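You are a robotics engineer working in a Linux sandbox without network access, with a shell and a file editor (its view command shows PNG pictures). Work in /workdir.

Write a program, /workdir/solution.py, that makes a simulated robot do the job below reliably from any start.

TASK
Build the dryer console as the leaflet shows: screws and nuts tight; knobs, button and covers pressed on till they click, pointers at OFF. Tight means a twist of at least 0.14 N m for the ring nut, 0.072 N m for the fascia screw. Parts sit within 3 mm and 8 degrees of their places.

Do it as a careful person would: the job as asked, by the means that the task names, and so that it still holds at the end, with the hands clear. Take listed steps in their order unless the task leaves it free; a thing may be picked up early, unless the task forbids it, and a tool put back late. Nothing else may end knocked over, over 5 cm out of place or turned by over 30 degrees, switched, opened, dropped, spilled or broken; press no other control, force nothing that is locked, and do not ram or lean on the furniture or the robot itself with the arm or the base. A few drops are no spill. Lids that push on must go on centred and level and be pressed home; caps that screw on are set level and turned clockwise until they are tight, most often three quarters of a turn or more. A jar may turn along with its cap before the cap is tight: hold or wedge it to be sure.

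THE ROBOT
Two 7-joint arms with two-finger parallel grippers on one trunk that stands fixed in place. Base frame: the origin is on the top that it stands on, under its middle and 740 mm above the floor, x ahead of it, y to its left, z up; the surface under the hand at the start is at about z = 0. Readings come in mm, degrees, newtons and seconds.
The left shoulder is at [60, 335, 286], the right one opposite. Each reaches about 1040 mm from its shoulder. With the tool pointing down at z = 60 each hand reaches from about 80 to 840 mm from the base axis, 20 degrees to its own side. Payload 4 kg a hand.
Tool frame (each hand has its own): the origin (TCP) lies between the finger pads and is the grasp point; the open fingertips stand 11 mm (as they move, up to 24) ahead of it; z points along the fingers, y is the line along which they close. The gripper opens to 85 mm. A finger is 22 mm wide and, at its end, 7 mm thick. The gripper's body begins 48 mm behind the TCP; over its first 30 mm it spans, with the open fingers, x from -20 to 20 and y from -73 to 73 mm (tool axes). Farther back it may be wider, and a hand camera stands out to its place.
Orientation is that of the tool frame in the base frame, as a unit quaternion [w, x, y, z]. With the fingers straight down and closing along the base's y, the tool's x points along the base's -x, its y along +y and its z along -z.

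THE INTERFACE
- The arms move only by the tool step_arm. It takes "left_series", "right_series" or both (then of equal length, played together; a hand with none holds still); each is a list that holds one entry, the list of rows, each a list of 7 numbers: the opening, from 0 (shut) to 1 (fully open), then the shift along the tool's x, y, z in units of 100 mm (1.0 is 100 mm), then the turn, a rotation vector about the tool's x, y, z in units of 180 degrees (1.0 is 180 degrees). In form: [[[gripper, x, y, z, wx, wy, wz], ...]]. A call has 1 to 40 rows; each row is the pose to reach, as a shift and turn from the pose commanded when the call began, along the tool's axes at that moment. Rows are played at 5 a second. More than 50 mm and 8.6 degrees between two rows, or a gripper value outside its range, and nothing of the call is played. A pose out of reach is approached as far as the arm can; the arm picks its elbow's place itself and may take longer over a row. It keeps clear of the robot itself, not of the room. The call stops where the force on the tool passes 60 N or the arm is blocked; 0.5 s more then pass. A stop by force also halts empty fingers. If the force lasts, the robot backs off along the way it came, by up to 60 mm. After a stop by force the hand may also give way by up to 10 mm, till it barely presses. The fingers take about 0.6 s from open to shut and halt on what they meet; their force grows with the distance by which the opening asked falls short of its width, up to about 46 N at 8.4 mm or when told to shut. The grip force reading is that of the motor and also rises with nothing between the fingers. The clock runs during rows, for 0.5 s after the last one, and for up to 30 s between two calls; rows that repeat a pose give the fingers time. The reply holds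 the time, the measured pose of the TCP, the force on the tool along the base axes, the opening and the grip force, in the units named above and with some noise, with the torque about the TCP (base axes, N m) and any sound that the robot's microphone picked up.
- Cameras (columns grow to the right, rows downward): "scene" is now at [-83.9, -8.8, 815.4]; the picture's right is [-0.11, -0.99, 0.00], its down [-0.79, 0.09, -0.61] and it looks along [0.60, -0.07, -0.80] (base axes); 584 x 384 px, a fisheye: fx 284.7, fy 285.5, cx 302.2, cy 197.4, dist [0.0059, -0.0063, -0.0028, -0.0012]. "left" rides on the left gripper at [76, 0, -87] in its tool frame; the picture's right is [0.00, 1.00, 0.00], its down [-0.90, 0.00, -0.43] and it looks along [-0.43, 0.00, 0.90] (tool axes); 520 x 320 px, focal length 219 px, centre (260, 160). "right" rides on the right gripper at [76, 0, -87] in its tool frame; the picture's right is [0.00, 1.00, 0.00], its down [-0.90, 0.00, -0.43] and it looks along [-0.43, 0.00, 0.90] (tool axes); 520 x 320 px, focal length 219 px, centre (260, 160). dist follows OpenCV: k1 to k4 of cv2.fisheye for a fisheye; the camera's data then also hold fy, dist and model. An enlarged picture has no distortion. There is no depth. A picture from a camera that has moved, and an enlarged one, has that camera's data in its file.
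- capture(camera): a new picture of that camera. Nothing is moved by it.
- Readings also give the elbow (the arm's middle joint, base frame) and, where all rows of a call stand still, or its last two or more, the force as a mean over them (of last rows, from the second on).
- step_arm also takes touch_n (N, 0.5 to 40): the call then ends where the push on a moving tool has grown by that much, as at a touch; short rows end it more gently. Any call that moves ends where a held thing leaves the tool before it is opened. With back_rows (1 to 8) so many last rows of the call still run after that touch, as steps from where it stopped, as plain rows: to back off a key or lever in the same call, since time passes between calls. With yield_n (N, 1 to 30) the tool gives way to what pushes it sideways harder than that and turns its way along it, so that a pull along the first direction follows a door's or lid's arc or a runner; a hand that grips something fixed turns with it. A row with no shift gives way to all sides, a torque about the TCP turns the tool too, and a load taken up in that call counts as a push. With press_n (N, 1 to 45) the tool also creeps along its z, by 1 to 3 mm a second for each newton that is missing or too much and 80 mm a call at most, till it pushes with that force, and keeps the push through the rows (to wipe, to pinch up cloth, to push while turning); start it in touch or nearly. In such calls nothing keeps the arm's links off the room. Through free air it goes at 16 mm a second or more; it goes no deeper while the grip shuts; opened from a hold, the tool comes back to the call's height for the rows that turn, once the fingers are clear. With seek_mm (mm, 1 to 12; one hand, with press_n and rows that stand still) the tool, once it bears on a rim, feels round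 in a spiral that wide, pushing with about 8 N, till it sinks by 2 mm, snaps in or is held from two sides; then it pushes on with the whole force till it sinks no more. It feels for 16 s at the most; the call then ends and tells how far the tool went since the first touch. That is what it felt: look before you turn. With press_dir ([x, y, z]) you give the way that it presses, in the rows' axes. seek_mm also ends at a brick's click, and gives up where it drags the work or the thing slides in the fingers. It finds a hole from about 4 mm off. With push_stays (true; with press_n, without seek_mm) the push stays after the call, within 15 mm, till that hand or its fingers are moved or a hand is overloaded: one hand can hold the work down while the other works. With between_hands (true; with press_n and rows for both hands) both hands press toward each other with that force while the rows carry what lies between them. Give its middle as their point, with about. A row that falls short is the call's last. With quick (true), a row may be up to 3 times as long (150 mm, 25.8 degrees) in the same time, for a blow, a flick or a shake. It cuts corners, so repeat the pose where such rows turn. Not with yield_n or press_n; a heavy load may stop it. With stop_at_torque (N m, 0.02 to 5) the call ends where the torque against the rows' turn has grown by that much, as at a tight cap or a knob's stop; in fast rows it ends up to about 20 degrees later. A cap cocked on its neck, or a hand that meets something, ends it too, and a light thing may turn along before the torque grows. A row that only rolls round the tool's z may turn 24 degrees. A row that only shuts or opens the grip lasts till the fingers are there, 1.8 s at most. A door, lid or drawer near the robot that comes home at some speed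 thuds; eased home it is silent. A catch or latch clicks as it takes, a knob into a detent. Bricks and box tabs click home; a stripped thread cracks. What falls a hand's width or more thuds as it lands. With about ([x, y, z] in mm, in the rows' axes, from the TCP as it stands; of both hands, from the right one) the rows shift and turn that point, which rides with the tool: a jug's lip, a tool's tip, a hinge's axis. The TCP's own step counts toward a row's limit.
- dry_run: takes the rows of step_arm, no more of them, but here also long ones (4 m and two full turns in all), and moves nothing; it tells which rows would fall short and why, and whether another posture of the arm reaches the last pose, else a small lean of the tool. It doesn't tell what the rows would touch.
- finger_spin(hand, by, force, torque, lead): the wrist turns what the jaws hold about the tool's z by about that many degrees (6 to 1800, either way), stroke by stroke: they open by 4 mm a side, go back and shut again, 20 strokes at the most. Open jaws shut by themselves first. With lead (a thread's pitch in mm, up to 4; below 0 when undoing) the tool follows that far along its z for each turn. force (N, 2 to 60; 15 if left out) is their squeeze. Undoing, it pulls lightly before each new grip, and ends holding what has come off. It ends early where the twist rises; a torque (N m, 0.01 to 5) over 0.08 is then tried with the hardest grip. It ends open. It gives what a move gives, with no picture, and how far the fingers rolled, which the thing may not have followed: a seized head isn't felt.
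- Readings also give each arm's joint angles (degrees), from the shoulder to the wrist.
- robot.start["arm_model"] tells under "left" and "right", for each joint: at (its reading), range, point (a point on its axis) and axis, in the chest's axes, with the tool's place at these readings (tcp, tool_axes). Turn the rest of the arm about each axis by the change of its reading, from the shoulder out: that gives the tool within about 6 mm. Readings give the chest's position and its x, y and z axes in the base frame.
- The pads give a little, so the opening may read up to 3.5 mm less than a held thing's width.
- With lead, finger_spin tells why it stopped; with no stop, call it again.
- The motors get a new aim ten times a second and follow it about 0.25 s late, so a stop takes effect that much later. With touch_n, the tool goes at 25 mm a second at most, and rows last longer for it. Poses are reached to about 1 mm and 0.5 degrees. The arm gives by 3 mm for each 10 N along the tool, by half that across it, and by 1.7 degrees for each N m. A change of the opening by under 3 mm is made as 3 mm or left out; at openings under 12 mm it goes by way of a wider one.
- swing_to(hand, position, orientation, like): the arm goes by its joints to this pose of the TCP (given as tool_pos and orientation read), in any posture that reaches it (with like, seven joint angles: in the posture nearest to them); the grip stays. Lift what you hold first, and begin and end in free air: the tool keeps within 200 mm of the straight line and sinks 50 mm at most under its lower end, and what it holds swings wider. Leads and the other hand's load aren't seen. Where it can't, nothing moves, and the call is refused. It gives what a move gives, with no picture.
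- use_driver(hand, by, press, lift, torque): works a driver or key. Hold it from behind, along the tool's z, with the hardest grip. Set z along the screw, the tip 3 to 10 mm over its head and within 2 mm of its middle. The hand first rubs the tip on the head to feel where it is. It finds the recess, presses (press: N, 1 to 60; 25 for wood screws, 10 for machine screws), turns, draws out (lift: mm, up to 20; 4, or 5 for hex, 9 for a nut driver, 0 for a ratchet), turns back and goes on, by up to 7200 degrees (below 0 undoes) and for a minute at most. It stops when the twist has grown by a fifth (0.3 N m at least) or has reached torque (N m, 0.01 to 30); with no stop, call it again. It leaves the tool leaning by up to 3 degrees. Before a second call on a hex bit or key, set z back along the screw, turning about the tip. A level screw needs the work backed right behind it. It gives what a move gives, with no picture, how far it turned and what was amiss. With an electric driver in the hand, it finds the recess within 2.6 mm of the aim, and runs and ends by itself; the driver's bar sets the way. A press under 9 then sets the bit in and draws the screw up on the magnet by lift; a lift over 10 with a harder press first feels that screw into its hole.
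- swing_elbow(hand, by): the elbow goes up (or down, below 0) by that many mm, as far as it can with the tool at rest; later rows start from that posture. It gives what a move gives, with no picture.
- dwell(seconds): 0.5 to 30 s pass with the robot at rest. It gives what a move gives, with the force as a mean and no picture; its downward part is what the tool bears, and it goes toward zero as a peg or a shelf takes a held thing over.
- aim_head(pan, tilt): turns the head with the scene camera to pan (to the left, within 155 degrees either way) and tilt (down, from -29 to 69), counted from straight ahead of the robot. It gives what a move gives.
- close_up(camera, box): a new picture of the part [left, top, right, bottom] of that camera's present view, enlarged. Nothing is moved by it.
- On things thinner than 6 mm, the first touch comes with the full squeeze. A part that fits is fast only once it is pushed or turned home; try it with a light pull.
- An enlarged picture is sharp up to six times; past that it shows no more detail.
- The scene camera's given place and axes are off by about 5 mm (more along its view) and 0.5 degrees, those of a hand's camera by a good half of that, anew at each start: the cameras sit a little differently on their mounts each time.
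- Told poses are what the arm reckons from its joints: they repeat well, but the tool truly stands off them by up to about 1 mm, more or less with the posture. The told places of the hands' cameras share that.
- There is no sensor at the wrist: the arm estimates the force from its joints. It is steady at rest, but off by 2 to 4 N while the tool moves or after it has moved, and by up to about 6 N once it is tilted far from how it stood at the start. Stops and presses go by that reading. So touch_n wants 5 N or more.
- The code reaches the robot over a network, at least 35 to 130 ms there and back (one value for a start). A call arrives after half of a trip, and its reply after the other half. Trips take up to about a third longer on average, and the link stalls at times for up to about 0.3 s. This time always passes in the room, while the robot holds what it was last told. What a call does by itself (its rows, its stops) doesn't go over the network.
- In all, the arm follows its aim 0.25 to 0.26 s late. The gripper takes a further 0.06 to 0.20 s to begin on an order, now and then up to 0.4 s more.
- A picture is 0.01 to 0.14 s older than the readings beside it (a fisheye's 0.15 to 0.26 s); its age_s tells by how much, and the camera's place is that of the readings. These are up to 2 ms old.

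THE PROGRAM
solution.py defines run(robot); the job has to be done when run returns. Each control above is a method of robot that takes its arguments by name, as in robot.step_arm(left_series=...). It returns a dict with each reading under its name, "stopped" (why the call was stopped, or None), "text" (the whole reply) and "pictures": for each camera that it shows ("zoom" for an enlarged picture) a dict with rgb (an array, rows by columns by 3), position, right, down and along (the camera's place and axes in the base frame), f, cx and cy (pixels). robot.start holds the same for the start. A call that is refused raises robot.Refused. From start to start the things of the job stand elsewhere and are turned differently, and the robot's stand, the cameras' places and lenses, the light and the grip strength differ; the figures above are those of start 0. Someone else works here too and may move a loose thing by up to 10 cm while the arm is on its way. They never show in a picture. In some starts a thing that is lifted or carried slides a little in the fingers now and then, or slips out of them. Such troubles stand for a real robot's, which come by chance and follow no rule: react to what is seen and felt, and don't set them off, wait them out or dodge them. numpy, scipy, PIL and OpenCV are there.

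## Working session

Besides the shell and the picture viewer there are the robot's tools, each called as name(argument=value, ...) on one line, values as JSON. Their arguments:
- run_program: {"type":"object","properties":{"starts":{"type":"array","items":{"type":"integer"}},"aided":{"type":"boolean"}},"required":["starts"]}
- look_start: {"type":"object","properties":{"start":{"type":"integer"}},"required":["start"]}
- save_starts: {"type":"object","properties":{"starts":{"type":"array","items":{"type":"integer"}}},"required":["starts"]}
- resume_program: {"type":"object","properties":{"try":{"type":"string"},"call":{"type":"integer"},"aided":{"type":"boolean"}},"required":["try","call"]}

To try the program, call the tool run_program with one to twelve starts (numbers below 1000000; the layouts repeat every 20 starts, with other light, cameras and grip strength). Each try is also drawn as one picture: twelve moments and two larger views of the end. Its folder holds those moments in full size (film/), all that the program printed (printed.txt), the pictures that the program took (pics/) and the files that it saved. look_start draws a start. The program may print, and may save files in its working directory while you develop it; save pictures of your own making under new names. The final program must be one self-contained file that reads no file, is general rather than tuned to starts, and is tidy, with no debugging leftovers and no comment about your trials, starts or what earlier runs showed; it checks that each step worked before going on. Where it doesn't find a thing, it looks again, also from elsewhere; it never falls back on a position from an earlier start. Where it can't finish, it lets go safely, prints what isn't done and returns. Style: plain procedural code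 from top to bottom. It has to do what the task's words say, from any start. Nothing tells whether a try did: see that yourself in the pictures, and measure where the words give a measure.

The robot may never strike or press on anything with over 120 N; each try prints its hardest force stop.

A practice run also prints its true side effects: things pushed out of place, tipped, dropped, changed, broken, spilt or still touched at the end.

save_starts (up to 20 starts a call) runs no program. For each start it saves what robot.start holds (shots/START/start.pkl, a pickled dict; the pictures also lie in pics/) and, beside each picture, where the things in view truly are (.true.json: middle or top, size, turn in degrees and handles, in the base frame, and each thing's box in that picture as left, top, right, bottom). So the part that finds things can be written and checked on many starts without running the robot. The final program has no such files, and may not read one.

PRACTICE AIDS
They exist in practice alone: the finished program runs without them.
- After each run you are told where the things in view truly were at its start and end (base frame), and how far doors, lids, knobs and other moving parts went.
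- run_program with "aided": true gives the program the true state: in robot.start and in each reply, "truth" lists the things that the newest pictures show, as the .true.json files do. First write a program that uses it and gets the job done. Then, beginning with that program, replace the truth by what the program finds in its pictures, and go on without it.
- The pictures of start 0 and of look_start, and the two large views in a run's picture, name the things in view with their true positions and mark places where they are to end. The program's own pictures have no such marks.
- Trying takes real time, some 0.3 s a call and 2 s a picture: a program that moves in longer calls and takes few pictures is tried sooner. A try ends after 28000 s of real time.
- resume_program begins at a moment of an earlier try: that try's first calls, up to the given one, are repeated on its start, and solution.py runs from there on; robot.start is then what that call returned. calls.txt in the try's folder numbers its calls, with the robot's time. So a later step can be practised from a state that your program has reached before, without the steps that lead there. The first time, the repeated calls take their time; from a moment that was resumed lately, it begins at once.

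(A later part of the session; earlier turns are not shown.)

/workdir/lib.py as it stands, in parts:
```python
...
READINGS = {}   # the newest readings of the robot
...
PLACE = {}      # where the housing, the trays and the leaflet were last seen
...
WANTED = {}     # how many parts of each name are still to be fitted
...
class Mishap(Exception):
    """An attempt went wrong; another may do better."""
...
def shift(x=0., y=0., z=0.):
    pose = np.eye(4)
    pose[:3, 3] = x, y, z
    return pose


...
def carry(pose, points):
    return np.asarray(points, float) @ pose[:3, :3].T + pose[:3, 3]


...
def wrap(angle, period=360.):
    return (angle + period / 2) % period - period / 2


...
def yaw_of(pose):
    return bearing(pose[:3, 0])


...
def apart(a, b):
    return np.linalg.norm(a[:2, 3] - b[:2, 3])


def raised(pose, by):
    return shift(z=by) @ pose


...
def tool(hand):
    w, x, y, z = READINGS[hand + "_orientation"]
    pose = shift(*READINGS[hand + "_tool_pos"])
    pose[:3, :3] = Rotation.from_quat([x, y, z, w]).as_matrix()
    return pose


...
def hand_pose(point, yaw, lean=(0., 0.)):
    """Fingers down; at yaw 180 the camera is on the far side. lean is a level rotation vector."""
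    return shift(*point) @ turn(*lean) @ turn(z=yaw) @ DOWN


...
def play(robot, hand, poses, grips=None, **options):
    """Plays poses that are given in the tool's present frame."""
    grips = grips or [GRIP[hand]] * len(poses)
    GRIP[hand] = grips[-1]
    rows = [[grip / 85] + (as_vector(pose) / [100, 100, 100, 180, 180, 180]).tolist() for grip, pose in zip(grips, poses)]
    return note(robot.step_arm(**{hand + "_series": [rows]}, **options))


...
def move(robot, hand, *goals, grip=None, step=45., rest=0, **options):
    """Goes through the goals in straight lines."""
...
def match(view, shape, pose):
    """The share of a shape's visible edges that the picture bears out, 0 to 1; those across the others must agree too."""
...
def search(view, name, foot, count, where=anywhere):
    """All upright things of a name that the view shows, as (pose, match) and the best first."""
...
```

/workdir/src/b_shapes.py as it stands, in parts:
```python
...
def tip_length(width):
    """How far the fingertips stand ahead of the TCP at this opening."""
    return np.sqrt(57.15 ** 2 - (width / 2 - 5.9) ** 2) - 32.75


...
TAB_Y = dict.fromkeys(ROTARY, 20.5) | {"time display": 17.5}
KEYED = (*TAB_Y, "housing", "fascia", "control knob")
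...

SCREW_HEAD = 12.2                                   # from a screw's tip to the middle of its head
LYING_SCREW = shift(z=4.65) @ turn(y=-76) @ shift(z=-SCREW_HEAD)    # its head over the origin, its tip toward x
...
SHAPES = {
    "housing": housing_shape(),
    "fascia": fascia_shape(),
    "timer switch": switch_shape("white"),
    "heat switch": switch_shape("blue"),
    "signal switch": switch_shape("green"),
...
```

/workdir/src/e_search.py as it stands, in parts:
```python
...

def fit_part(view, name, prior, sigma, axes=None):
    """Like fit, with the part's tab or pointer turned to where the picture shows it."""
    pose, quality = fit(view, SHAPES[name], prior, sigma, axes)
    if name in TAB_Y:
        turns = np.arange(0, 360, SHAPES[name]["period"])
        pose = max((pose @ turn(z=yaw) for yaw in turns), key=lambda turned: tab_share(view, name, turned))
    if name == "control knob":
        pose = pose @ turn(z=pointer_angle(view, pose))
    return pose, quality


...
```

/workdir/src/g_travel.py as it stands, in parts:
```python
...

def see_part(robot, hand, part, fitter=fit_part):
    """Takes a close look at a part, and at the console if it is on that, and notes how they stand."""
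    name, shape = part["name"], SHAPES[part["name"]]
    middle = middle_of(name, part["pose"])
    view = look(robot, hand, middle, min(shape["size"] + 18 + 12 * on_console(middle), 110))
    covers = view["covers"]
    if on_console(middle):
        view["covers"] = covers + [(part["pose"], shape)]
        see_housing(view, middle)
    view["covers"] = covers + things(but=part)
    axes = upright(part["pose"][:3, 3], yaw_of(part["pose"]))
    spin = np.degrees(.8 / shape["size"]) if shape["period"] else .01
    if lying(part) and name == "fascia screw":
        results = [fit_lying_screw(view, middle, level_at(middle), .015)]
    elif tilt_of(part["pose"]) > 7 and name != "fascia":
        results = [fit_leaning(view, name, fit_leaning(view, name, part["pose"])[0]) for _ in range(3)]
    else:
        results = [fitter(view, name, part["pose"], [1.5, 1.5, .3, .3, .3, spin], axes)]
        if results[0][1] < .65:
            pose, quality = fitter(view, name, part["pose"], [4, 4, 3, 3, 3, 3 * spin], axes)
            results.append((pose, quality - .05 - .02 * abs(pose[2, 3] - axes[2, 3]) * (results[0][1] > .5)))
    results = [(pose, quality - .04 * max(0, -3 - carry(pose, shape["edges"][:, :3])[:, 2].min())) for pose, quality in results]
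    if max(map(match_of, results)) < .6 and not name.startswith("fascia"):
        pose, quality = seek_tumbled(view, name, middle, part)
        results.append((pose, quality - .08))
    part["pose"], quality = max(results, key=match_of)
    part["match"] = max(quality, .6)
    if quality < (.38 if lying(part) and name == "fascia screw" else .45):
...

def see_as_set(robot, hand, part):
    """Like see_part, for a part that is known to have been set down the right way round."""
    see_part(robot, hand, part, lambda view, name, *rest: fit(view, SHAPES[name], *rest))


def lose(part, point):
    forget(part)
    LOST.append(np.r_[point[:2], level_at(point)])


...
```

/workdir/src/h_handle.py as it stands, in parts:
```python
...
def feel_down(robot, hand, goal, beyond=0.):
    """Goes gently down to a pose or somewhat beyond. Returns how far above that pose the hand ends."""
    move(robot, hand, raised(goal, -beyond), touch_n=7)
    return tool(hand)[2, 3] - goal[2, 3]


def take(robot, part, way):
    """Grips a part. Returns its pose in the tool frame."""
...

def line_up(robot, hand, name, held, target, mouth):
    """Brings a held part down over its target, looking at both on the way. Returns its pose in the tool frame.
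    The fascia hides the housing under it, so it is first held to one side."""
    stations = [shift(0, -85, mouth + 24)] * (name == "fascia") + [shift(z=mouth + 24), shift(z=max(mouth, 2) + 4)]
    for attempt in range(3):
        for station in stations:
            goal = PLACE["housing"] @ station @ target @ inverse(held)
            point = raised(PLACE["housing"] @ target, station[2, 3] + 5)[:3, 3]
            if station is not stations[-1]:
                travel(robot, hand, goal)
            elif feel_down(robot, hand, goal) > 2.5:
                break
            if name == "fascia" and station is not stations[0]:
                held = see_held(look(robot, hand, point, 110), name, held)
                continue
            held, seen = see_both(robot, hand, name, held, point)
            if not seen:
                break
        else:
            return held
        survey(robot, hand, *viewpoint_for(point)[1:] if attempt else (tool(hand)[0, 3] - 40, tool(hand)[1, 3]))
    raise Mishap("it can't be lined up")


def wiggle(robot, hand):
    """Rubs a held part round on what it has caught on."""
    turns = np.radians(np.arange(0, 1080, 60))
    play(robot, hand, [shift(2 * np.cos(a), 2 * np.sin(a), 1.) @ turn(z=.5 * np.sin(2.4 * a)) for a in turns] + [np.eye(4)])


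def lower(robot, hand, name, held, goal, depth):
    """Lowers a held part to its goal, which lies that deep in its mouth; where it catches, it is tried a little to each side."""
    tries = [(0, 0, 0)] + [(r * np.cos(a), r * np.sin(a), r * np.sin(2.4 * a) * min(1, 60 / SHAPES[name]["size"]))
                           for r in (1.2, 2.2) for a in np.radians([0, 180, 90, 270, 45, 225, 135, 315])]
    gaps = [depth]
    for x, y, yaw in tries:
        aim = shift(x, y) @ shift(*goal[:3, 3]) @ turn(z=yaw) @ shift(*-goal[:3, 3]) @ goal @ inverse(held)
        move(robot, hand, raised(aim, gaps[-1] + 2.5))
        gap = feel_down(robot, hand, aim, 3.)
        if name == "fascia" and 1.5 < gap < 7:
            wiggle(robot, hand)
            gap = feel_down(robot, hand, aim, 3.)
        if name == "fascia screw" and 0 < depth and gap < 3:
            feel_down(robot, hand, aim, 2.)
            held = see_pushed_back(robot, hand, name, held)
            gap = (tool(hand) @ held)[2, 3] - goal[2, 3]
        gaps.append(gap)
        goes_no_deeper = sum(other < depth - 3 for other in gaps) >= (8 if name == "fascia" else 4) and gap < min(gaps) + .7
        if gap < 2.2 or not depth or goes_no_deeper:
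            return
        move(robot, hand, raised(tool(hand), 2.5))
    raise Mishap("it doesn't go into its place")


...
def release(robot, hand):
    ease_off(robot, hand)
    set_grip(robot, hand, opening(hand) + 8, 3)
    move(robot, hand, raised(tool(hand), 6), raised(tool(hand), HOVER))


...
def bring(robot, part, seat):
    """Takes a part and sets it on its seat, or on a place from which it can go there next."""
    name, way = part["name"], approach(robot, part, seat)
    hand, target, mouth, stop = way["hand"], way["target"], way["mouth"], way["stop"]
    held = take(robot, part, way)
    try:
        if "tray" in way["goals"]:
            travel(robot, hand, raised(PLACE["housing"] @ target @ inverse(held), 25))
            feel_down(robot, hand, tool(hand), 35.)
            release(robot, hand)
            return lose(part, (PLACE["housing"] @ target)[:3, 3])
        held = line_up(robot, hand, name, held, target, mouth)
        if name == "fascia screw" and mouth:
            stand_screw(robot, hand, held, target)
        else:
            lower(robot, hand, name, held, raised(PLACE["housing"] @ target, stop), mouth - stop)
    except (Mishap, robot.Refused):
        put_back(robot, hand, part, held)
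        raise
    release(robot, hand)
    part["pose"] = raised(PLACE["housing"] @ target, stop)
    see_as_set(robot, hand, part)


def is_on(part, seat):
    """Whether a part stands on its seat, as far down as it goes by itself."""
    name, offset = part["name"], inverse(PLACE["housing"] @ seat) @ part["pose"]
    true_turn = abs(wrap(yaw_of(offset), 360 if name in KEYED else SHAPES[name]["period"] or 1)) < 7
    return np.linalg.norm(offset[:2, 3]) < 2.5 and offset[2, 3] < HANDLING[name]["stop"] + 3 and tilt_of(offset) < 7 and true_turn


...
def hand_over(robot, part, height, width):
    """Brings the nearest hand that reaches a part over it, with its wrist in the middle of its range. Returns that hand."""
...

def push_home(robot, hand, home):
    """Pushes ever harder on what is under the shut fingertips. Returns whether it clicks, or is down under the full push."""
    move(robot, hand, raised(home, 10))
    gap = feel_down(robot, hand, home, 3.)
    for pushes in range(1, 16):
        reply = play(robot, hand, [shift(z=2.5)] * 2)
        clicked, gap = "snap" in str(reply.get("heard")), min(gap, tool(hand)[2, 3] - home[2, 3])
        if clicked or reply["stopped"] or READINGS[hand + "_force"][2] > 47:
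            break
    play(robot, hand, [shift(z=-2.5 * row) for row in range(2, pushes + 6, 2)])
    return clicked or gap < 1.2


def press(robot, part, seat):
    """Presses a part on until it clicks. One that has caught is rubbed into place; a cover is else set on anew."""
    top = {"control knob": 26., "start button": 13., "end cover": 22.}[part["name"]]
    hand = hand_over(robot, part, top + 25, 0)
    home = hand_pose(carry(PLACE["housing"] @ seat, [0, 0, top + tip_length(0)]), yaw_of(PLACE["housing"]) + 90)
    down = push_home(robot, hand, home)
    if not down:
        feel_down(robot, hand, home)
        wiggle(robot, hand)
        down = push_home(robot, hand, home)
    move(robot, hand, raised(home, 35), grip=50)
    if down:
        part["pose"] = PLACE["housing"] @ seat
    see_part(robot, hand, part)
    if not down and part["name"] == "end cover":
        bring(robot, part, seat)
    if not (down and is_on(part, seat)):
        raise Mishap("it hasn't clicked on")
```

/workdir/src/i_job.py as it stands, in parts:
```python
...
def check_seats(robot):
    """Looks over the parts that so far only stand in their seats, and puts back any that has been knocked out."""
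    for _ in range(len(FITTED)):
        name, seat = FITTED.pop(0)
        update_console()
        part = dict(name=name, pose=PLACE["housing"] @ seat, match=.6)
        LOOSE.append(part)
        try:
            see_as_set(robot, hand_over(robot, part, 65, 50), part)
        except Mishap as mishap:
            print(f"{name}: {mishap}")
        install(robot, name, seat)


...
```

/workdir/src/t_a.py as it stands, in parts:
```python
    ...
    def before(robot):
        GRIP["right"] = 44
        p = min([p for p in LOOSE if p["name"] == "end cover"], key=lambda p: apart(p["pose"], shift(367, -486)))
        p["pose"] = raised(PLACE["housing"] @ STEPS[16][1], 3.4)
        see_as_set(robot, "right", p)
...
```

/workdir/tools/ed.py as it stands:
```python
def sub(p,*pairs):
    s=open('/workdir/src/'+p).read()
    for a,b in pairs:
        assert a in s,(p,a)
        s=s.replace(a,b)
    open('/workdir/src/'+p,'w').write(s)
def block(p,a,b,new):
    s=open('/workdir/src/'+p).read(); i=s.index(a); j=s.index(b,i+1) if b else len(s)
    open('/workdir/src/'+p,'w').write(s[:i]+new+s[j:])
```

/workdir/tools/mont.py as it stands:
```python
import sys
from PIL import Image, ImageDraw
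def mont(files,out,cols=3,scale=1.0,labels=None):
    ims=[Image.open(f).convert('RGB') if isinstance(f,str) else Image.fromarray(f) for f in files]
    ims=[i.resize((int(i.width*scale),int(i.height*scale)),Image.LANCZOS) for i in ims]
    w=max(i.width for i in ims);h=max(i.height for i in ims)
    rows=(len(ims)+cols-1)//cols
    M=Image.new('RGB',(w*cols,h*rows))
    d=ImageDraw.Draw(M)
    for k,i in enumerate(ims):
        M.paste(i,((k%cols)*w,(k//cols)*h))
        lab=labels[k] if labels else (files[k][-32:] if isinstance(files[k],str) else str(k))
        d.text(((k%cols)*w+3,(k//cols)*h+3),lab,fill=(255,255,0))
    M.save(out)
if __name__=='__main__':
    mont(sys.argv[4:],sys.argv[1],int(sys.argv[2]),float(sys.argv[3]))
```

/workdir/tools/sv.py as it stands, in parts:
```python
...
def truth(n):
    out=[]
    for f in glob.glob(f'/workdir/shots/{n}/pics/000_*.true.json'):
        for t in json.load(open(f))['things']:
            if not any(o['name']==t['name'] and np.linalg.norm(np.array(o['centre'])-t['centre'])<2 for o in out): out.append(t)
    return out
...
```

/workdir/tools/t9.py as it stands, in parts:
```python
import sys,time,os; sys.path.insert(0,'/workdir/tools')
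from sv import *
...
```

```bash
cd /workdir && cat > /tmp/k3.py <<'EOF'
import sys,re,glob
import numpy as np
# force change between hover and first carried pose; snaps
ds=[];nos=0;tot=0
for d in sorted(glob.glob('/workdir/runs/041_*')+glob.glob('/workdir/runs/038_*')+glob.glob('/workdir/runs/040_*')):
    lines=open(d+'/log.txt').read().split('\n'); step=-1; f0=None; took=False; snap=None
    for l in lines:
        m=re.match(r'== step (\d+)',l)
        if m: step=int(m[1])
        m=re.search(r'\[([-\d.]+), ([-\d.]+), ([-\d.]+)\] F \[([-\d.]+), ([-\d.]+), ([-\d.]+)\]',l)
        if not m: continue
        p=np.array(m.groups(),float)
        if 'travel<approach' in l: f0=p
        if ' take<' in l: took=True
        if 'travel<line_up' in l and took:
            took=False
            if np.linalg.norm(p[:2]-f0[:2])<40: print(d[-11:],step,round(p[5]-f0[5],1),end='; ')
        if 'heard:snap' in l and 'push_home<press' not in l: print('\n  SNAP elsewhere',d[-11:],step,l.split()[3])
EOF
python3 /tmp/k3.py
```

```text
038_start40 8 1.5; 
  SNAP elsewhere 038_start40 12 press<install

  SNAP elsewhere 038_start40 13 press<install

  SNAP elsewhere 038_start40 14 press<install

  SNAP elsewhere 038_start40 15 press<install

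  SNAP elsewhere 038_start40 16 press<install

  SNAP elsewhere 038_start40 17 feel_down<lower

  SNAP elsewhere 038_start42 12 press<install

  SNAP elsewhere 038_start42 13 press<install

  SNAP elsewhere 038_start42 14 press<install

  SNAP elsewhere 038_start42 15 press<install

  SNAP elsewhere 038_start42 16 press<install

  SNAP elsewhere 038_start42 17 feel_down<lower

  SNAP elsewhere 038_start43 12 press<install

  SNAP elsewhere 038_start43 13 press<install

  SNAP elsewhere 038_start43 14 press<install

  SNAP elsewhere 038_start43 15 press<install

  SNAP elsewhere 038_start43 16 press<install

  SNAP elsewhere 038_start43 17 press<install

  SNAP elsewhere 038_start44 12 press<install

  SNAP elsewhere 038_start44 13 press<install

  SNAP elsewhere 038_start44 14 press<install

  SNAP elsewhere 038_start44 15 press<install

  SNAP elsewhere 038_start44 16 press<install

  SNAP elsewhere 038_start44 17 press<install

  SNAP elsewhere 038_start45 12 press<install

  SNAP elsewhere 038_start45 13 press<install

  SNAP elsewhere 038_start45 14 press<install

  SNAP elsewhere 038_start45 15 press<install

  SNAP elsewhere 038_start45 16 press<install

  SNAP elsewhere 038_start45 17 press<install

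  SNAP elsewhere 038_start47 12 press<install

  SNAP elsewhere 038_start47 13 press<install

  SNAP elsewhere 038_start47 14 press<install

  SNAP elsewhere 038_start47 15 press<install

  SNAP elsewhere 038_start47 16 press<install

  SNAP elsewhere 038_start47 17 press<install

  SNAP elsewhere 038_start48 12 press<install

  SNAP elsewhere 038_start48 13 press<install

  SNAP elsewhere 038_start48 14 press<install

  SNAP elsewhere 038_start48 15 press<install

  SNAP elsewhere 038_start48 16 press<install

  SNAP elsewhere 038_start48 17 press<install

  SNAP elsewhere 038_start49 12 press<install

  SNAP elsewhere 038_start49 13 press<install

  SNAP elsewhere 038_start49 14 press<install

  SNAP elsewhere 038_start49 15 press<install

  SNAP elsewhere 038_start49 16 press<install

  SNAP elsewhere 038_start49 17 press<install
038_start50 7 -1.0; 
  SNAP elsewhere 038_start50 12 press<install

  SNAP elsewhere 038_start50 13 press<install

  SNAP elsewhere 038_start50 14 press<install

  SNAP elsewhere 038_start50 15 press<install

  SNAP elsewhere 038_start50 16 press<install

  SNAP elsewhere 038_start50 17 press<install
038_start52 2 -0.3; 040_start55 8 -0.8; 040_start59 8 -1.7; 040_start59 15 -1.1; 040_start60 17 -0.1; 040_start60 17 -0.7; 040_start60 17 -1.4; 040_start62 4 0.5; 040_start62 4 0.6; 041_start67 8 -0.6; 041_start69 7 -1.9; 041_start69 7 0.5; 041_start73 7 -0.2; 041_start77 14 -11.1; 041_start77 14 -10.7; 041_start77 14 -12.1; 041_start77 14 -12.0; 041_start77 14 -12.1; 041_start77 14 -12.7; 041_start77 14 -10.8; 041_start77 14 -12.3; 041_start77 14 -1.3; 041_start77 14 1.4; 041_start77 14 -1.3; 041_start77 14 -0.8; 
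```

```bash
cd /workdir && cat > /tmp/e1.py <<'EOF'
import sys; sys.path.insert(0,'/workdir/tools')
from ed import *
sub('e_search.py',('''def fit_part(view, name, prior, sigma, axes=None):
    """Like fit, with the part's tab or pointer turned to where the picture shows it."""''','''def fit_part(view, name, prior, sigma, axes=None, tab_hidden=False):
    """Like fit, with the part's tab or pointer turned to where the picture shows it."""'''),
 ('    if name in TAB_Y:\n        turns','    if name in TAB_Y and not tab_hidden:\n        turns'))
sub('g_travel.py',('def see_part(robot, hand, part, fitter=fit_part):','def see_part(robot, hand, part, tab_hidden=False):'),
 ('[fitter(view, name, part["pose"], [1.5, 1.5, .3, .3, .3, spin], axes)]','[fit_part(view, name, part["pose"], [1.5, 1.5, .3, .3, .3, spin], axes, tab_hidden)]'),
 ('fitter(view, name, part["pose"], [4, 4, 3, 3, 3, 3 * spin], axes)','fit_part(view, name, part["pose"], [4, 4, 3, 3, 3, 3 * spin], axes, tab_hidden)'))
block('g_travel.py','def see_as_set','def lose','')
sub('i_job.py',('see_as_set(robot, hand_over(robot, part, 65, 50), part)','see_part(robot, hand_over(robot, part, 65, 50), part, tab_hidden=True)'))
sub('h_handle.py',('    see_as_set(robot, hand, part)','    see_part(robot, hand, part, tab_hidden=True)'),
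('''    tries = [(0, 0, 0)] + [(r * np.cos(a), r * np.sin(a), r * np.sin(2.4 * a) * min(1, 60 / SHAPES[name]["size"]))
                           for r in (1.2, 2.2) for a in np.radians([0, 180, 90, 270, 45, 225, 135, 315])]
''','''    radii, inside = ((.6, 1.3), KNOB_BORE - 3) if name == "control knob" else ((1.2, 2.2), depth - 3)
    tries = [(0, 0, 0)] + [(r * np.cos(a), r * np.sin(a), r * np.sin(2.4 * a) * min(1, 60 / SHAPES[name]["size"]))
                           for r in radii for a in np.radians([180, 0, 270, 90, 225, 45, 135, 315])]
'''),
('sum(other < depth - 3 for other in gaps)','sum(other < inside for other in gaps)'),
('''def line_up(''','''def comes_free(robot, hand, idle):
    """Lifts a gripped part a little, and sets it back if the console hangs on it; idle is the force on the empty hand."""
    grasp = tool(hand)
    move(robot, hand, raised(grasp, 10), step=5., rest=2)
    free = idle - READINGS[hand + "_force"][2] < 5
    if not free:
        move(robot, hand, grasp, step=3.)
    return free


def line_up('''),
('''    held = take(robot, part, way)
    try:
''','''    idle = READINGS[hand + "_force"][2]
    held = take(robot, part, way)
    if not WANTED["fascia"] and apart(part["pose"], PLACE["housing"] @ seat) < 10 and not comes_free(robot, hand, idle):
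        part["pose"] = PLACE["housing"] @ seat
        return release(robot, hand)
    try:
'''),
('''    true_turn = abs(wrap(yaw_of(offset), 360 if name in KEYED else SHAPES[name]["period"] or 1)) < 7
''','''    true_turn = abs(wrap(yaw_of(offset), 360 if name in KEYED else SHAPES[name]["period"] or 1)) < (4.5 if name == "control knob" else 7)
'''))
block('h_handle.py','def push_home',None,'''def push_home(robot, hand, home):
    """Pushes ever harder on what is under the shut fingertips. Returns whether it clicks, and whether it is down."""
    move(robot, hand, raised(home, 10))
    gap = feel_down(robot, hand, home, 3.)
    for pushes in range(1, 16):
        reply = play(robot, hand, [shift(z=2.5)] * 2)
        clicked, gap = "snap" in str(reply.get("heard")), min(gap, tool(hand)[2, 3] - home[2, 3])
        if clicked or reply["stopped"] or READINGS[hand + "_force"][2] > 47:
            break
    play(robot, hand, [shift(z=-2.5 * row) for row in range(2, pushes + 6, 2)])
    return clicked, clicked or gap < 1.2


def press(robot, part, seat):
    """Presses a part on until it clicks, or is felt and seen to have clicked before. One that has caught is rubbed
    into place; a cover is else set on anew."""
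    top = {"control knob": 26., "start button": 13., "end cover": 22.}[part["name"]]
    hand = hand_over(robot, part, top + 25, 0)
    home = hand_pose(carry(PLACE["housing"] @ seat, [0, 0, top + tip_length(0)]), yaw_of(PLACE["housing"]) + 90)
    clicked, down = push_home(robot, hand, home)
    if not down:
        feel_down(robot, hand, home)
        wiggle(robot, hand)
        clicked, down = push_home(robot, hand, home)
    move(robot, hand, raised(home, 35), grip=50)
    if clicked:
        return
    if down:
        part["pose"] = PLACE["housing"] @ seat
    see_part(robot, hand, part)
    if not down and part["name"] == "end cover":
        bring(robot, part, seat)
    if not (down and is_on(part, seat)):
        raise Mishap("it hasn't clicked on")
''')
sub('b_shapes.py',('SCREW_HEAD = 12.2 ','KNOB_BORE = 7.                                      # how far a knob slides on from where its bore meets the shaft\nSCREW_HEAD = 12.2 '))
EOF
python3 /tmp/e1.py && ./build.sh z_dev.py && python3 tools/chk.py; cat src/e_search.py
```

```text
undefined set()
unused {'run', 'ANYHOW', 'BY_ITS_SHANK'}


# ---------------------------------------------------------------- finding things

# Bounds on red over green, blue over green, and brightness over that of the whole picture.
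COLOURS = {"white": (.9, 1.22, .78, 1.08, 1.05, 9), "blue": (0, .97, 1.12, 9, 0, 9), "green": (0, .95, 0, .86, 0, 9),
           "orange": (1.2, 1.9, 0, .78, .7, 9), "red": (1.7, 99, .5, 1.3, 0, 9), "dark": (.85, 1.28, .76, 1.2, 0, .85),
           "grey": (.88, 1.22, .78, 1.12, .65, 9), "cream": (.97, 1.26, .7, .97, .9, 9)}


def coloured(rgb, colour, light=None):
    r, g, b = np.moveaxis(rgb.astype(np.float32) + 1, -1, 0)
    low, high = COLOURS[colour][0::2], COLOURS[colour][1::2]
    values = [r / g, b / g] + ([(r + g + b) / 3 / light] if light else [])
    return np.all([(value > lo) & (value < hi) for value, lo, hi in zip(values, low, high)], axis=0)


def light_of(view):
    return float(np.median(view["rgb"][:int(.6 * len(view["rgb"]))], axis=(0, 1)).mean())


def colour_share(view, shape, pose, light=None):
    dabs = carry(pose, shape["dabs"])
    shown = in_sight(view, dabs)
    right = coloured(sample(view["rgb"], project(view, dabs)[None]), shape["colour"], light)[0] & shown
    return right.sum() / max(shown.sum() if shape["size"] > 100 else len(dabs), 1)


def on_plane(view, pixels, z):
    rays = np.c_[(np.array(pixels, float) - view["centre"]) / view["f"], np.ones(len(pixels))] @ view["camera"][:3, :3].T
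    eye = view["camera"][:3, 3]
    return eye + rays * ((z - eye[2]) / np.minimum(rays[:, 2], -.2))[:, None]


def from_above(view, z, cell):
    """What the view shows of the level z, as a map: its points, colours and edges, and where it is seen."""
    key = z, cell, len(view["covers"])
    if key not in view["fields"]:
        h, w = view["rgb"].shape[:2]
        corners = on_plane(view, [(0, 0), (w, 0), (0, h), (w, h)], z)[:, :2]
        low, high = np.maximum(corners.min(0), WORK_AREA[0]), np.minimum(corners.max(0), WORK_AREA[1])
        x, y = np.meshgrid(*(np.arange(a, max(b, a + 9 * cell), cell) for a, b in zip(low, high)))
        points = np.dstack([x, y, np.full_like(x, z)])
        coarse = points[1::3, 1::3]
        seen = in_sight(view, coarse.reshape(-1, 3), 2).reshape(coarse.shape[:2]).astype(np.uint8)
        seen = cv2.erode(cv2.resize(seen, x.shape[::-1], interpolation=cv2.INTER_NEAREST), np.ones((3, 3)))
        pixels, density = project(view, points), cell * scale_at(view, shift(*points.mean((0, 1))))
        image = cv2.GaussianBlur(view["image"], (0, 0), .35 * density) if density > 1.5 else view["image"]
        field = spread(edge_field(sample(image, pixels)) * seen[..., None], 1.1)
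        view["fields"][key] = points, sample(view["rgb"], pixels), field, seen > 0
    return view["fields"][key]


def stamp(points, values, cell, radius):
    """Points with their values, laid into a square kernel."""
    kernel = np.zeros((2 * radius + 1, 2 * radius + 1), np.float32)
    column, row = (np.round(points[:, :2] / cell).astype(int) + radius).T
    np.add.at(kernel, (row, column), values / len(points))
    return kernel


def anywhere(_):
    return True


def candidates(view, shape, foot, count, where):
    """The level poses at which a shape's edges and colour best fit the view; where tells which places count."""
    cell = shape["cell"]
    points, rgb, field, seen = from_above(view, foot + shape["face"], cell)
    edges = shape["edges"][(abs(shape["edges"][:, 2] - shape["face"]) < 3) & (abs(shape["edges"][:, 5]) < .5)]
    radius = int(shape["size"] / cell) + 3
    paint = (coloured(rgb, shape["colour"], light_of(view)) & seen).astype(np.float32) if shape["colour"] else None
    if paint is not None and cv2.blur(paint, (7, 7)).max() < .4:
        return []
    best, best_yaw = np.full(points.shape[:2], -1., np.float32), np.zeros(points.shape[:2])
    for yaw in np.arange(0, max(shape["period"], 1), np.degrees(1.6 * cell / shape["size"])) if shape["period"] else [0.]:
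        places, normals = carry(turn(z=yaw), edges[:, :3]), -doubled(carry(turn(z=yaw), edges[:, 3:]))
        score = sum(cv2.filter2D(field[..., i], -1, stamp(places, normals[:, i], cell, radius), borderType=cv2.BORDER_CONSTANT)
                    for i in (0, 1))
        if paint is not None:
            dabs = stamp(carry(turn(z=yaw), shape["dabs"]), np.ones(len(shape["dabs"])), cell, radius)
            score *= .2 + .8 * cv2.filter2D(paint, -1, dabs, borderType=cv2.BORDER_CONSTANT)
        best_yaw[score > best] = yaw
        best = np.maximum(best, score)
    return [upright([*points[peak][:2], foot], 90 + wrap(best_yaw[peak] - 90, shape["period"] or 1))
            for peak in peaks(best * where(points), .12, count, min(shape["size"] / 2, 12) / cell)]


def middle_of(name, pose):
    return carry(pose, [0, 0, SHAPES[name]["face"] * .6])


def tab_share(view, name, pose):
    """How much of a switch's brass key tab shows where the pose puts it."""
    dabs = np.array([(x, TAB_Y[name] + y, 16.3) for x in (-4, 0, 4) for y in (0, 1.5)])
    shown = ~hidden(dabs, carry(inverse(pose), view["camera"][:3, 3]), SHAPES[name]) & in_sight(view, carry(pose, dabs))
    r, g, b = sample(view["rgb"], project(view, carry(pose, dabs))[None])[0].T + 1.
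    return float(np.where(shown, (b < .55 * g) & (r > g) & (r < 1.8 * g), .35).mean())


def pointer_angle(view, pose):
    """The angle from a knob's y to the white bar on its top."""
    angles, radii = np.meshgrid(np.radians(np.arange(360.)), np.arange(5, 12.5, .5))
    spots = np.dstack([-radii * np.sin(angles), radii * np.cos(angles), 26 + 0 * radii])
    light = np.median(sample(view["image"], project(view, carry(pose, spots))).sum(2), axis=0)
    near = abs(wrap(np.arange(360.) - light.argmax())) < 25
    weights = np.maximum(light - (light.max() + np.median(light)) / 2, 0) * near
    return np.degrees(np.angle(weights @ np.exp(1j * angles[0])))


def fit_part(view, name, prior, sigma, axes=None, tab_hidden=False):
    """Like fit, with the part's tab or pointer turned to where the picture shows it."""
    pose, quality = fit(view, SHAPES[name], prior, sigma, axes)
    if name in TAB_Y and not tab_hidden:
        turns = np.arange(0, 360, SHAPES[name]["period"])
        pose = max((pose @ turn(z=yaw) for yaw in turns), key=lambda turned: tab_share(view, name, turned))
    if name == "control knob":
        pose = pose @ turn(z=pointer_angle(view, pose))
    return pose, quality


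def search(view, name, foot, count, where=anywhere):
    """All upright things of a name that the view shows, as (pose, match) and the best first."""
    shape, found = SHAPES[name], []
    for guess in candidates(view, shape, foot, count, where):
        turns = (0, 180) if name in KEYED and shape["size"] > 100 else (0,)
        pose, quality = max((fit_part(view, name, guess @ turn(z=yaw), shape["play"]) for yaw in turns), key=match_of)
        if quality > .45 and (not shape["colour"] or colour_share(view, shape, pose, light_of(view)) > .5):
            found.append((pose, quality))
    return sorted(found, key=match_of, reverse=True)


def search_leaflet(view):
    """The leaflet's stand, found by the left corner of its white foot; the outermost fit comes first."""
    points, rgb, _, seen = from_above(view, 5., 2.5)
    paper = (rgb[..., 2] > 1.35 * np.median(rgb[..., 2][seen])) & seen
    _, labels, stats, _ = cv2.connectedComponentsWithStats(cv2.morphologyEx(paper.astype(np.uint8), cv2.MORPH_OPEN, np.ones((2, 2))))
    found = []
    for label in 1 + np.argsort(-stats[1:, cv2.CC_STAT_AREA])[:5]:
        spots = points[labels == label]
        corner = spots[(spots @ [1, .6, 0]).argmax()] * [1, 1, 0]
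        for yaw in range(70, 111, 10):
            found.append(fit(view, SHAPES["leaflet"], upright(corner, yaw), [4, 4, .5, .3, .1, 4]))
    return sorted((result for result in found if result[1] > .75), key=lambda result: -result[0][:3, 3] @ [1, .6, 0])


def peaks(score, least, count, spacing):
    """Row and column of the highest peaks in a map."""
    found = []
    while len(found) < count and score.max() > least:
        found.append(np.unravel_index(score.argmax(), score.shape))
        cv2.circle(score, (int(found[-1][1]), int(found[-1][0])), int(spacing), -1., -1)
    return found


def specks(view, z, cell, colour=None):
    """The places where something some ten cells wide stands out from what is round it: by its colour, or on bare ground."""
    points, rgb, _, seen = from_above(view, z, cell)
    ground = cv2.medianBlur(rgb, 21)
    bare = seen & (ground[..., 0] > .9 * ground[..., 1]) & (ground.mean(2) > .4 * light_of(view))
    counts = seen & coloured(rgb, colour, light_of(view)) if colour else cv2.erode(bare.astype(np.uint8), np.ones((3, 3)))
    contrast = np.linalg.norm(np.sqrt(rgb.astype(np.float32)) - np.sqrt(ground.astype(np.float32)), axis=2)
    contrast = cv2.GaussianBlur(contrast * counts, (0, 0), 2.5)
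    steps = ring(13, 0, step=3.)[:13, :2].round().astype(int)
    score = contrast - 1.3 * np.max([np.minimum(np.roll(contrast, step, (0, 1)), np.roll(contrast, -step, (0, 1))) for step in steps], 0)
    if colour:
        score *= 3 / (1 + ((points - view["camera"][:3, 3])[..., :2] ** 2).sum(2) / 200 ** 2)
    return [points[peak] for peak in peaks(score, .5, 12, 9)]


def resting(name, attitude):
    """The pose of a part that lies in that attitude on the level 0, with its middle over the origin."""
    return shift(*-middle_of(name, attitude)[:2], -carry(attitude, SHAPES[name]["edges"][:, :3])[:, 2].min()) @ attitude


def evidence(view, shape, pose, blur, offsets):
    """How much more of a shape's outline the picture bears out than chance would, at each of the offsets in pixels."""
    _, pixels, normals = visible_edges(view, shape, pose)
    if len(pixels) < 15:
        return np.zeros(len(offsets))
    scale = scale_at(view, pose)
    distinct = np.unique((pixels / (2.5 * scale)).round() @ [1, 1000], return_index=True)[1]
    field = sample(field_of(view, float(max(1., np.round(blur * scale)))), pixels[distinct] + offsets[:, None])
    return (np.clip((field * doubled(normals[distinct])).sum(2), 0, 1) - .3).sum(1)


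def fit_leaning(view, name, prior):
    return fit_part(view, name, prior, [2, 2, 3.4, 5, 5, 4], shift(*middle_of(name, prior)))


def fit_tumbled(view, name, point, levels):
    """The pose and match of a part that leans or lies anyhow on one of the levels, about in line with a point."""
    shape, results, period = SHAPES[name], [], int(SHAPES[name]["period"]) or 1
    steps = np.array(list(product(range(-20, 21, 2), range(-20, 21, 2), [0])))
    for level, tilt, spin in product(levels, range(0, 181, 15), range(0, period, 45)):
        rest = raised(resting(name, turn(y=tilt) @ turn(z=spin)), level)
        middle = on_plane(view, project(view, [point]), middle_of(name, rest)[2])[0]
        offsets = project(view, middle + steps) - project(view, middle)
        poses = [upright([*middle[:2], 0], yaw) @ rest for yaw in range(0, 360 if tilt % 180 else min(period, 45), 10)]
        scores = np.array([evidence(view, shape, pose, 1.3, offsets) for pose in poses])
        results.append((shift(*steps[scores.max(0).argmax()]) @ poses[scores.max(1).argmax()], scores.max()))
    results.sort(key=match_of)
    for count in (16, 6, 2):
        results = [fit_leaning(view, name, pose) for pose, _ in results[-count:]]
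        results.sort(key=lambda result: evidence(view, shape, result[0], .5, np.zeros((1, 2))))
    pose, quality = results[-1]
    painted = colour_share(view, shape | dict(dabs=shape["dabs"] * [.8, .8, .7]), pose) > .4
    return pose, float(painted * min(quality, evidence(view, shape, pose, .5, np.zeros((1, 2)))[0] / (shape["size"] + 12)))


def search_fallen_fascia(view):
    """The poses and matches of the fascia, however high and aslant it lies; the best comes first."""
    shape = SHAPES["fascia"]
    results = [(guess @ turn(z=yaw) @ turn(x=roll), 0.) for foot in (5., 50.) for guess in candidates(view, shape, foot, 2, anywhere)
               for yaw, roll in product((0, 180), range(-60, 61, 30))]
    for count, sigma in ((40, [6, 8, 12, 12, 3, 2]), (8, [4, 4, 8, 8, 2, 1]), (4, [2, 2, 3, 4, 1, .5])):
        results = [fit(view, shape, pose, sigma, upright(pose[:3, 3], yaw_of(pose))) for pose, _ in results[:count]]
        results.sort(key=match_of, reverse=True)
    return [result for result in results if result[1] > .48]


def screw_outline(view, pose, z, cell, radius):
    """A map round a screw's middle of the distance from its outline, as the camera throws that on the level z."""
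    mask, middle = np.zeros((2 * radius + 1, 2 * radius + 1), np.uint8), carry(pose, [0, 0, 8])[:2]
    for rings in (((1.6, 0), (2.4, 1.3), (2.4, 10.7)), ((4.45, 10.7), (4.45, 13.7), (3.5, 14.8))):
        points = np.vstack([ring(r, height, step=1.)[:, :3] for r, height in rings])
        spots = (on_plane(view, project(view, carry(pose, points)), z)[:, :2] - middle) / cell + radius
        cv2.fillConvexPoly(mask, cv2.convexHull(np.round(spots * 16).astype(np.int32)), 1, shift=4)
    distance = cv2.distanceTransform(1 - mask, cv2.DIST_L2, 5) - cv2.distanceTransform(mask, cv2.DIST_L2, 5)
    return cv2.GaussianBlur(distance + .5, (0, 0), 1) * cell


def fit_lying_screw(view, point, level, pull):
    """The pose and match of a screw that lies near a point; each mm away from that counts against it by pull."""
    cell, radius, z = .3, 45, level + 3.7
    x, y = np.meshgrid(*(middle + np.arange(-95, 96) * cell for middle in point[:2]))
    points = np.dstack([x, y, np.full_like(x, z)])
    blur = max(.7, .6 * cell * scale_at(view, shift(*point)))
    logs = np.log(sample(cv2.GaussianBlur(view["rgb"].astype(np.float32), (0, 0), blur), project(view, points)) + 12)
    light, tint = logs.mean(2), cv2.GaussianBlur(logs[..., 0] - logs[..., 2], (0, 0), 1)

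    # Steel is speckled, or greyer than the ground.
    ground = np.median(tint[35:-35, 35:-35])
    speckle = np.clip((np.sqrt(abs(cv2.cornerMinEigenVal(light, 5))) - .015) / .04, 0, 1)
    steel = np.clip((ground - tint - .04) / .08, speckle, 1) * (tint > min(-.15, ground - .2)) * (tint < max(.45, ground - .1))
    field, results = spread(edge_field(logs * 40), .8), []
    for yaw in range(0, 360, 6):
        distance = screw_outline(view, upright([*point[:2], level], yaw) @ shift(x=-4) @ LYING_SCREW, z, cell, radius)
        inside, outside, rim = distance < 0, (distance > .8) & (distance < 3.5), abs(distance) < .2
        normals = np.dstack(np.gradient(distance)[::-1])
        normals = doubled(normals / (np.linalg.norm(normals, axis=2, keepdims=True) + 1e-9)) * rim[..., None] / rim.sum()
        score = sum(cv2.matchTemplate(image.astype(np.float32), kernel.astype(np.float32), cv2.TM_CCORR)
                    for image, kernel in ((steel, inside / inside.sum() - outside / outside.sum()), (field, 1.5 * normals)))
        score -= pull * np.hypot(x - point[0], y - point[1])[radius:-radius, radius:-radius]
        corner = np.unravel_index(score.argmax(), score.shape)
        pose = upright([*points[corner[0] + radius, corner[1] + radius, :2], level], yaw) @ shift(x=-4) @ LYING_SCREW
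        results.append((pose, score.max(), *(tuple((np.argwhere(region) + corner).T) for region in (distance < -.6, outside))))

    # Unlike print and the corners of things, a screw lies by itself and has grey glints.
    pose, score, inside, outside = max(results, key=match_of)
    glints = tint[inside][light[inside] >= np.percentile(light[inside], 80)].mean()
    score += .6 * speckle[inside].mean() - steel[outside].mean() - 4 * max(0, glints - ground + (.08 if level > TRAY_Z else -.06))
    return pose, float(.42 * score)
```

```bash
cd /workdir && ls shots/16/pics shots/36/pics; ls -d runs/*start16; python3 tools/mont.py view/a.png 2 1.2 shots/16/pics/000_scene.png shots/36/pics/000_scene.png shots/56/pics/000_scene.png shots/16/pics/000_right.png
```

```text
shots/16/pics:
000_left.json
000_left.png
000_left.true.json
000_right.json
000_right.png
000_right.true.json
000_scene.json
000_scene.png
000_scene.true.json

shots/36/pics:
000_left.json
000_left.png
000_left.true.json
000_right.json
000_right.png
000_right.true.json
000_scene.json
000_scene.png
000_scene.true.json
runs/010_start16
runs/028_start16
runs/029_start16
```

View /workdir/view/a.png

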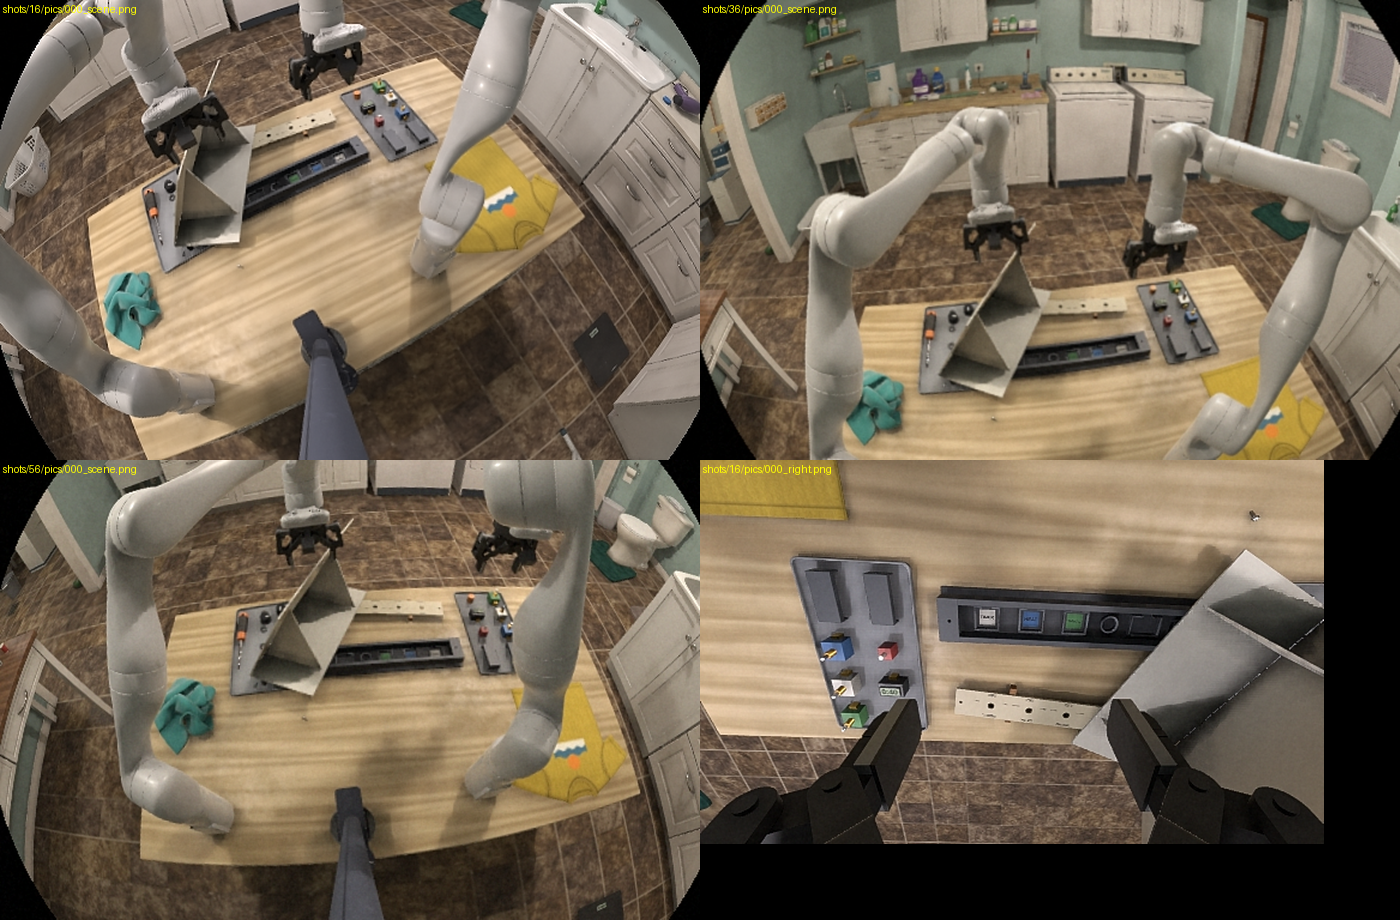

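```bash
cd /workdir && python3 - <<'EOF'
import sys; sys.path.insert(0,'tools')
from sv import *
for n in (16,36,56):
    for t in truth(n):
        if n==16 or 'leaflet' in t['name']: print(n,{k:v for k,v in t.items() if k not in('box',)})
for n in range(20):
    for t in truth(n):
        if 'leaflet' in t['name']: print(n,t['centre'],t.get('turn_deg',t.get('turn')),end='; ')
EOF
cat runs/029_start16/printed.txt; head -c 1500 runs/029_start16/calls.txt; ls runs/029_start16
```

```text
16 {'name': 'console housing', 'centre': [449.0, -144.0, 17.0], 'size': [460.0, 96.0, 33.0], 'yaw': 87.0, 'tilt': 0, 'foot_top_z': [0.0, 33.0]}
16 {'name': 'timer switch', 'centre': [562.0, -558.0, 32.0], 'size': [34.0, 40.0, 56.0], 'yaw': 87.0, 'tilt': 0, 'foot_top_z': [4.0, 60.0]}
16 {'name': 'heat switch', 'centre': [490.0, -554.0, 32.0], 'size': [34.0, 40.0, 56.0], 'yaw': 87.0, 'tilt': 0, 'foot_top_z': [4.0, 60.0]}
16 {'name': 'signal switch', 'centre': [634.0, -561.0, 32.0], 'size': [34.0, 40.0, 56.0], 'yaw': 87.0, 'tilt': 0, 'foot_top_z': [4.0, 60.0]}
16 {'name': 'buzzer', 'centre': [641.0, -477.0, 17.0], 'size': [22.0, 22.0, 26.0], 'yaw': 87.0, 'tilt': 0, 'foot_top_z': [4.0, 30.0]}
16 {'name': 'time display', 'centre': [566.0, -473.0, 21.0], 'size': [44.0, 34.0, 33.0], 'yaw': 87.0, 'tilt': 0, 'foot_top_z': [4.0, 37.0]}
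16 {'name': 'start switch', 'centre': [497.0, -469.0, 26.0], 'size': [22.0, 22.0, 43.0], 'yaw': 87.0, 'tilt': 0, 'foot_top_z': [4.0, 47.0]}
16 {'name': 'console fascia', 'centre': [635.0, -144.0, 19.0], 'size': [444.0, 58.0, 5.0], 'yaw': 81.0, 'tilt': 0, 'foot_top_z': [16.0, 21.0]}
16 {'name': 'control knob', 'centre': [647.0, 194.0, 17.0], 'size': [36.0, 34.0, 26.0], 'yaw': 157.0, 'tilt': 0, 'foot_top_z': [4.0, 30.0]}
16 {'name': 'end cover', 'centre': [404.0, -547.0, 15.0], 'size': [36.0, 80.0, 22.0], 'yaw': 87.0, 'tilt': 0, 'foot_top_z': [4.0, 26.0]}
16 {'name': 'fascia screw', 'centre': [291.0, 87.0, 4.0], 'size': [9.0, 9.0, 15.0], 'yaw': 172.0, 'tilt': 77, 'foot_top_z': [-4.0, 11.0]}
16 {'name': 'end cover', 'centre': [408.0, -463.0, 15.0], 'size': [36.0, 80.0, 22.0], 'yaw': 87.0, 'tilt': 0, 'foot_top_z': [4.0, 26.0]}
16 {'name': 'dryer console leaflet', 'centre': [571.0, 45.0, 162.0], 'size': [420.0, 193.0, 265.0], 'yaw': 152.0, 'tilt': 4, 'foot_top_z': [15.0, 308.0]}
16 {'name': 'knob tray', 'centre': [550.0, 202.0, 9.0], 'size': [190.0, 330.0, 18.0], 'yaw': 90.0, 'tilt': 0, 'foot_top_z': [0.0, 18.0]}
16 {'name': 'fascia rest', 'centre': [634.0, -144.0, 8.0], 'size': [300.0, 80.0, 16.0], 'yaw': 81.0, 'tilt': 0, 'foot_top_z': [0.0, 16.0]}
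16 {'name': 'switch tray', 'centre': [514.0, -510.0, 6.0], 'size': [180.0, 330.0, 12.0], 'yaw': 87.0, 'tilt': 0, 'foot_top_z': [0.0, 12.0]}
36 {'name': 'dryer console leaflet', 'centre': [571.0, 45.0, 162.0], 'size': [420.0, 193.0, 265.0], 'yaw': 152.0, 'tilt': 4, 'foot_top_z': [15.0, 308.0]}
56 {'name': 'dryer console leaflet', 'centre': [571.0, 45.0, 162.0], 'size': [420.0, 193.0, 265.0], 'yaw': 152.0, 'tilt': 4, 'foot_top_z': [15.0, 308.0]}
16 [571.0, 45.0, 162.0] None; Stopped: the leaflet's stand isn't in its place and may be in the arms' way. Not done: timer switch, heat switch, signal switch, buzzer, time display, start switch, fascia, fascia screw, fascia screw, ring nut, ring nut, ring nut, start button, control knob, control knob, control knob, end cover, end cover.
1 3.0 s swing_to
2 6.0 s swing_to
3 9.0 s swing_to
4 9.1 s close_up
5 10.7 s step_arm
6 10.8 s close_up
7 14.5 s swing_to
8 17.3 s swing_to
9 20.3 s swing_to
10 20.4 s close_up
11 21.8 s step_arm
12 21.9 s close_up
13 25.4 s step_arm
14 25.5 s capture
15 25.6 s close_up
16 25.7 s close_up
17 25.8 s close_up
18 25.9 s close_up
19 28.7 s step_arm
20 28.8 s capture
21 28.9 s close_up
22 29.0 s close_up
23 29.1 s close_up
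24 29.2 s close_up
25 32.2 s step_arm
26 32.3 s capture
27 32.4 s close_up
28 32.5 s close_up
29 32.6 s close_up
30 32.8 s close_up
calls.txt
film
film.png
log.txt
moves.pkl
p01.jpg
p01.pkl
p02.jpg
p02.pkl
p03.jpg
p03.pkl
pics
printed.txt
solution.py
```

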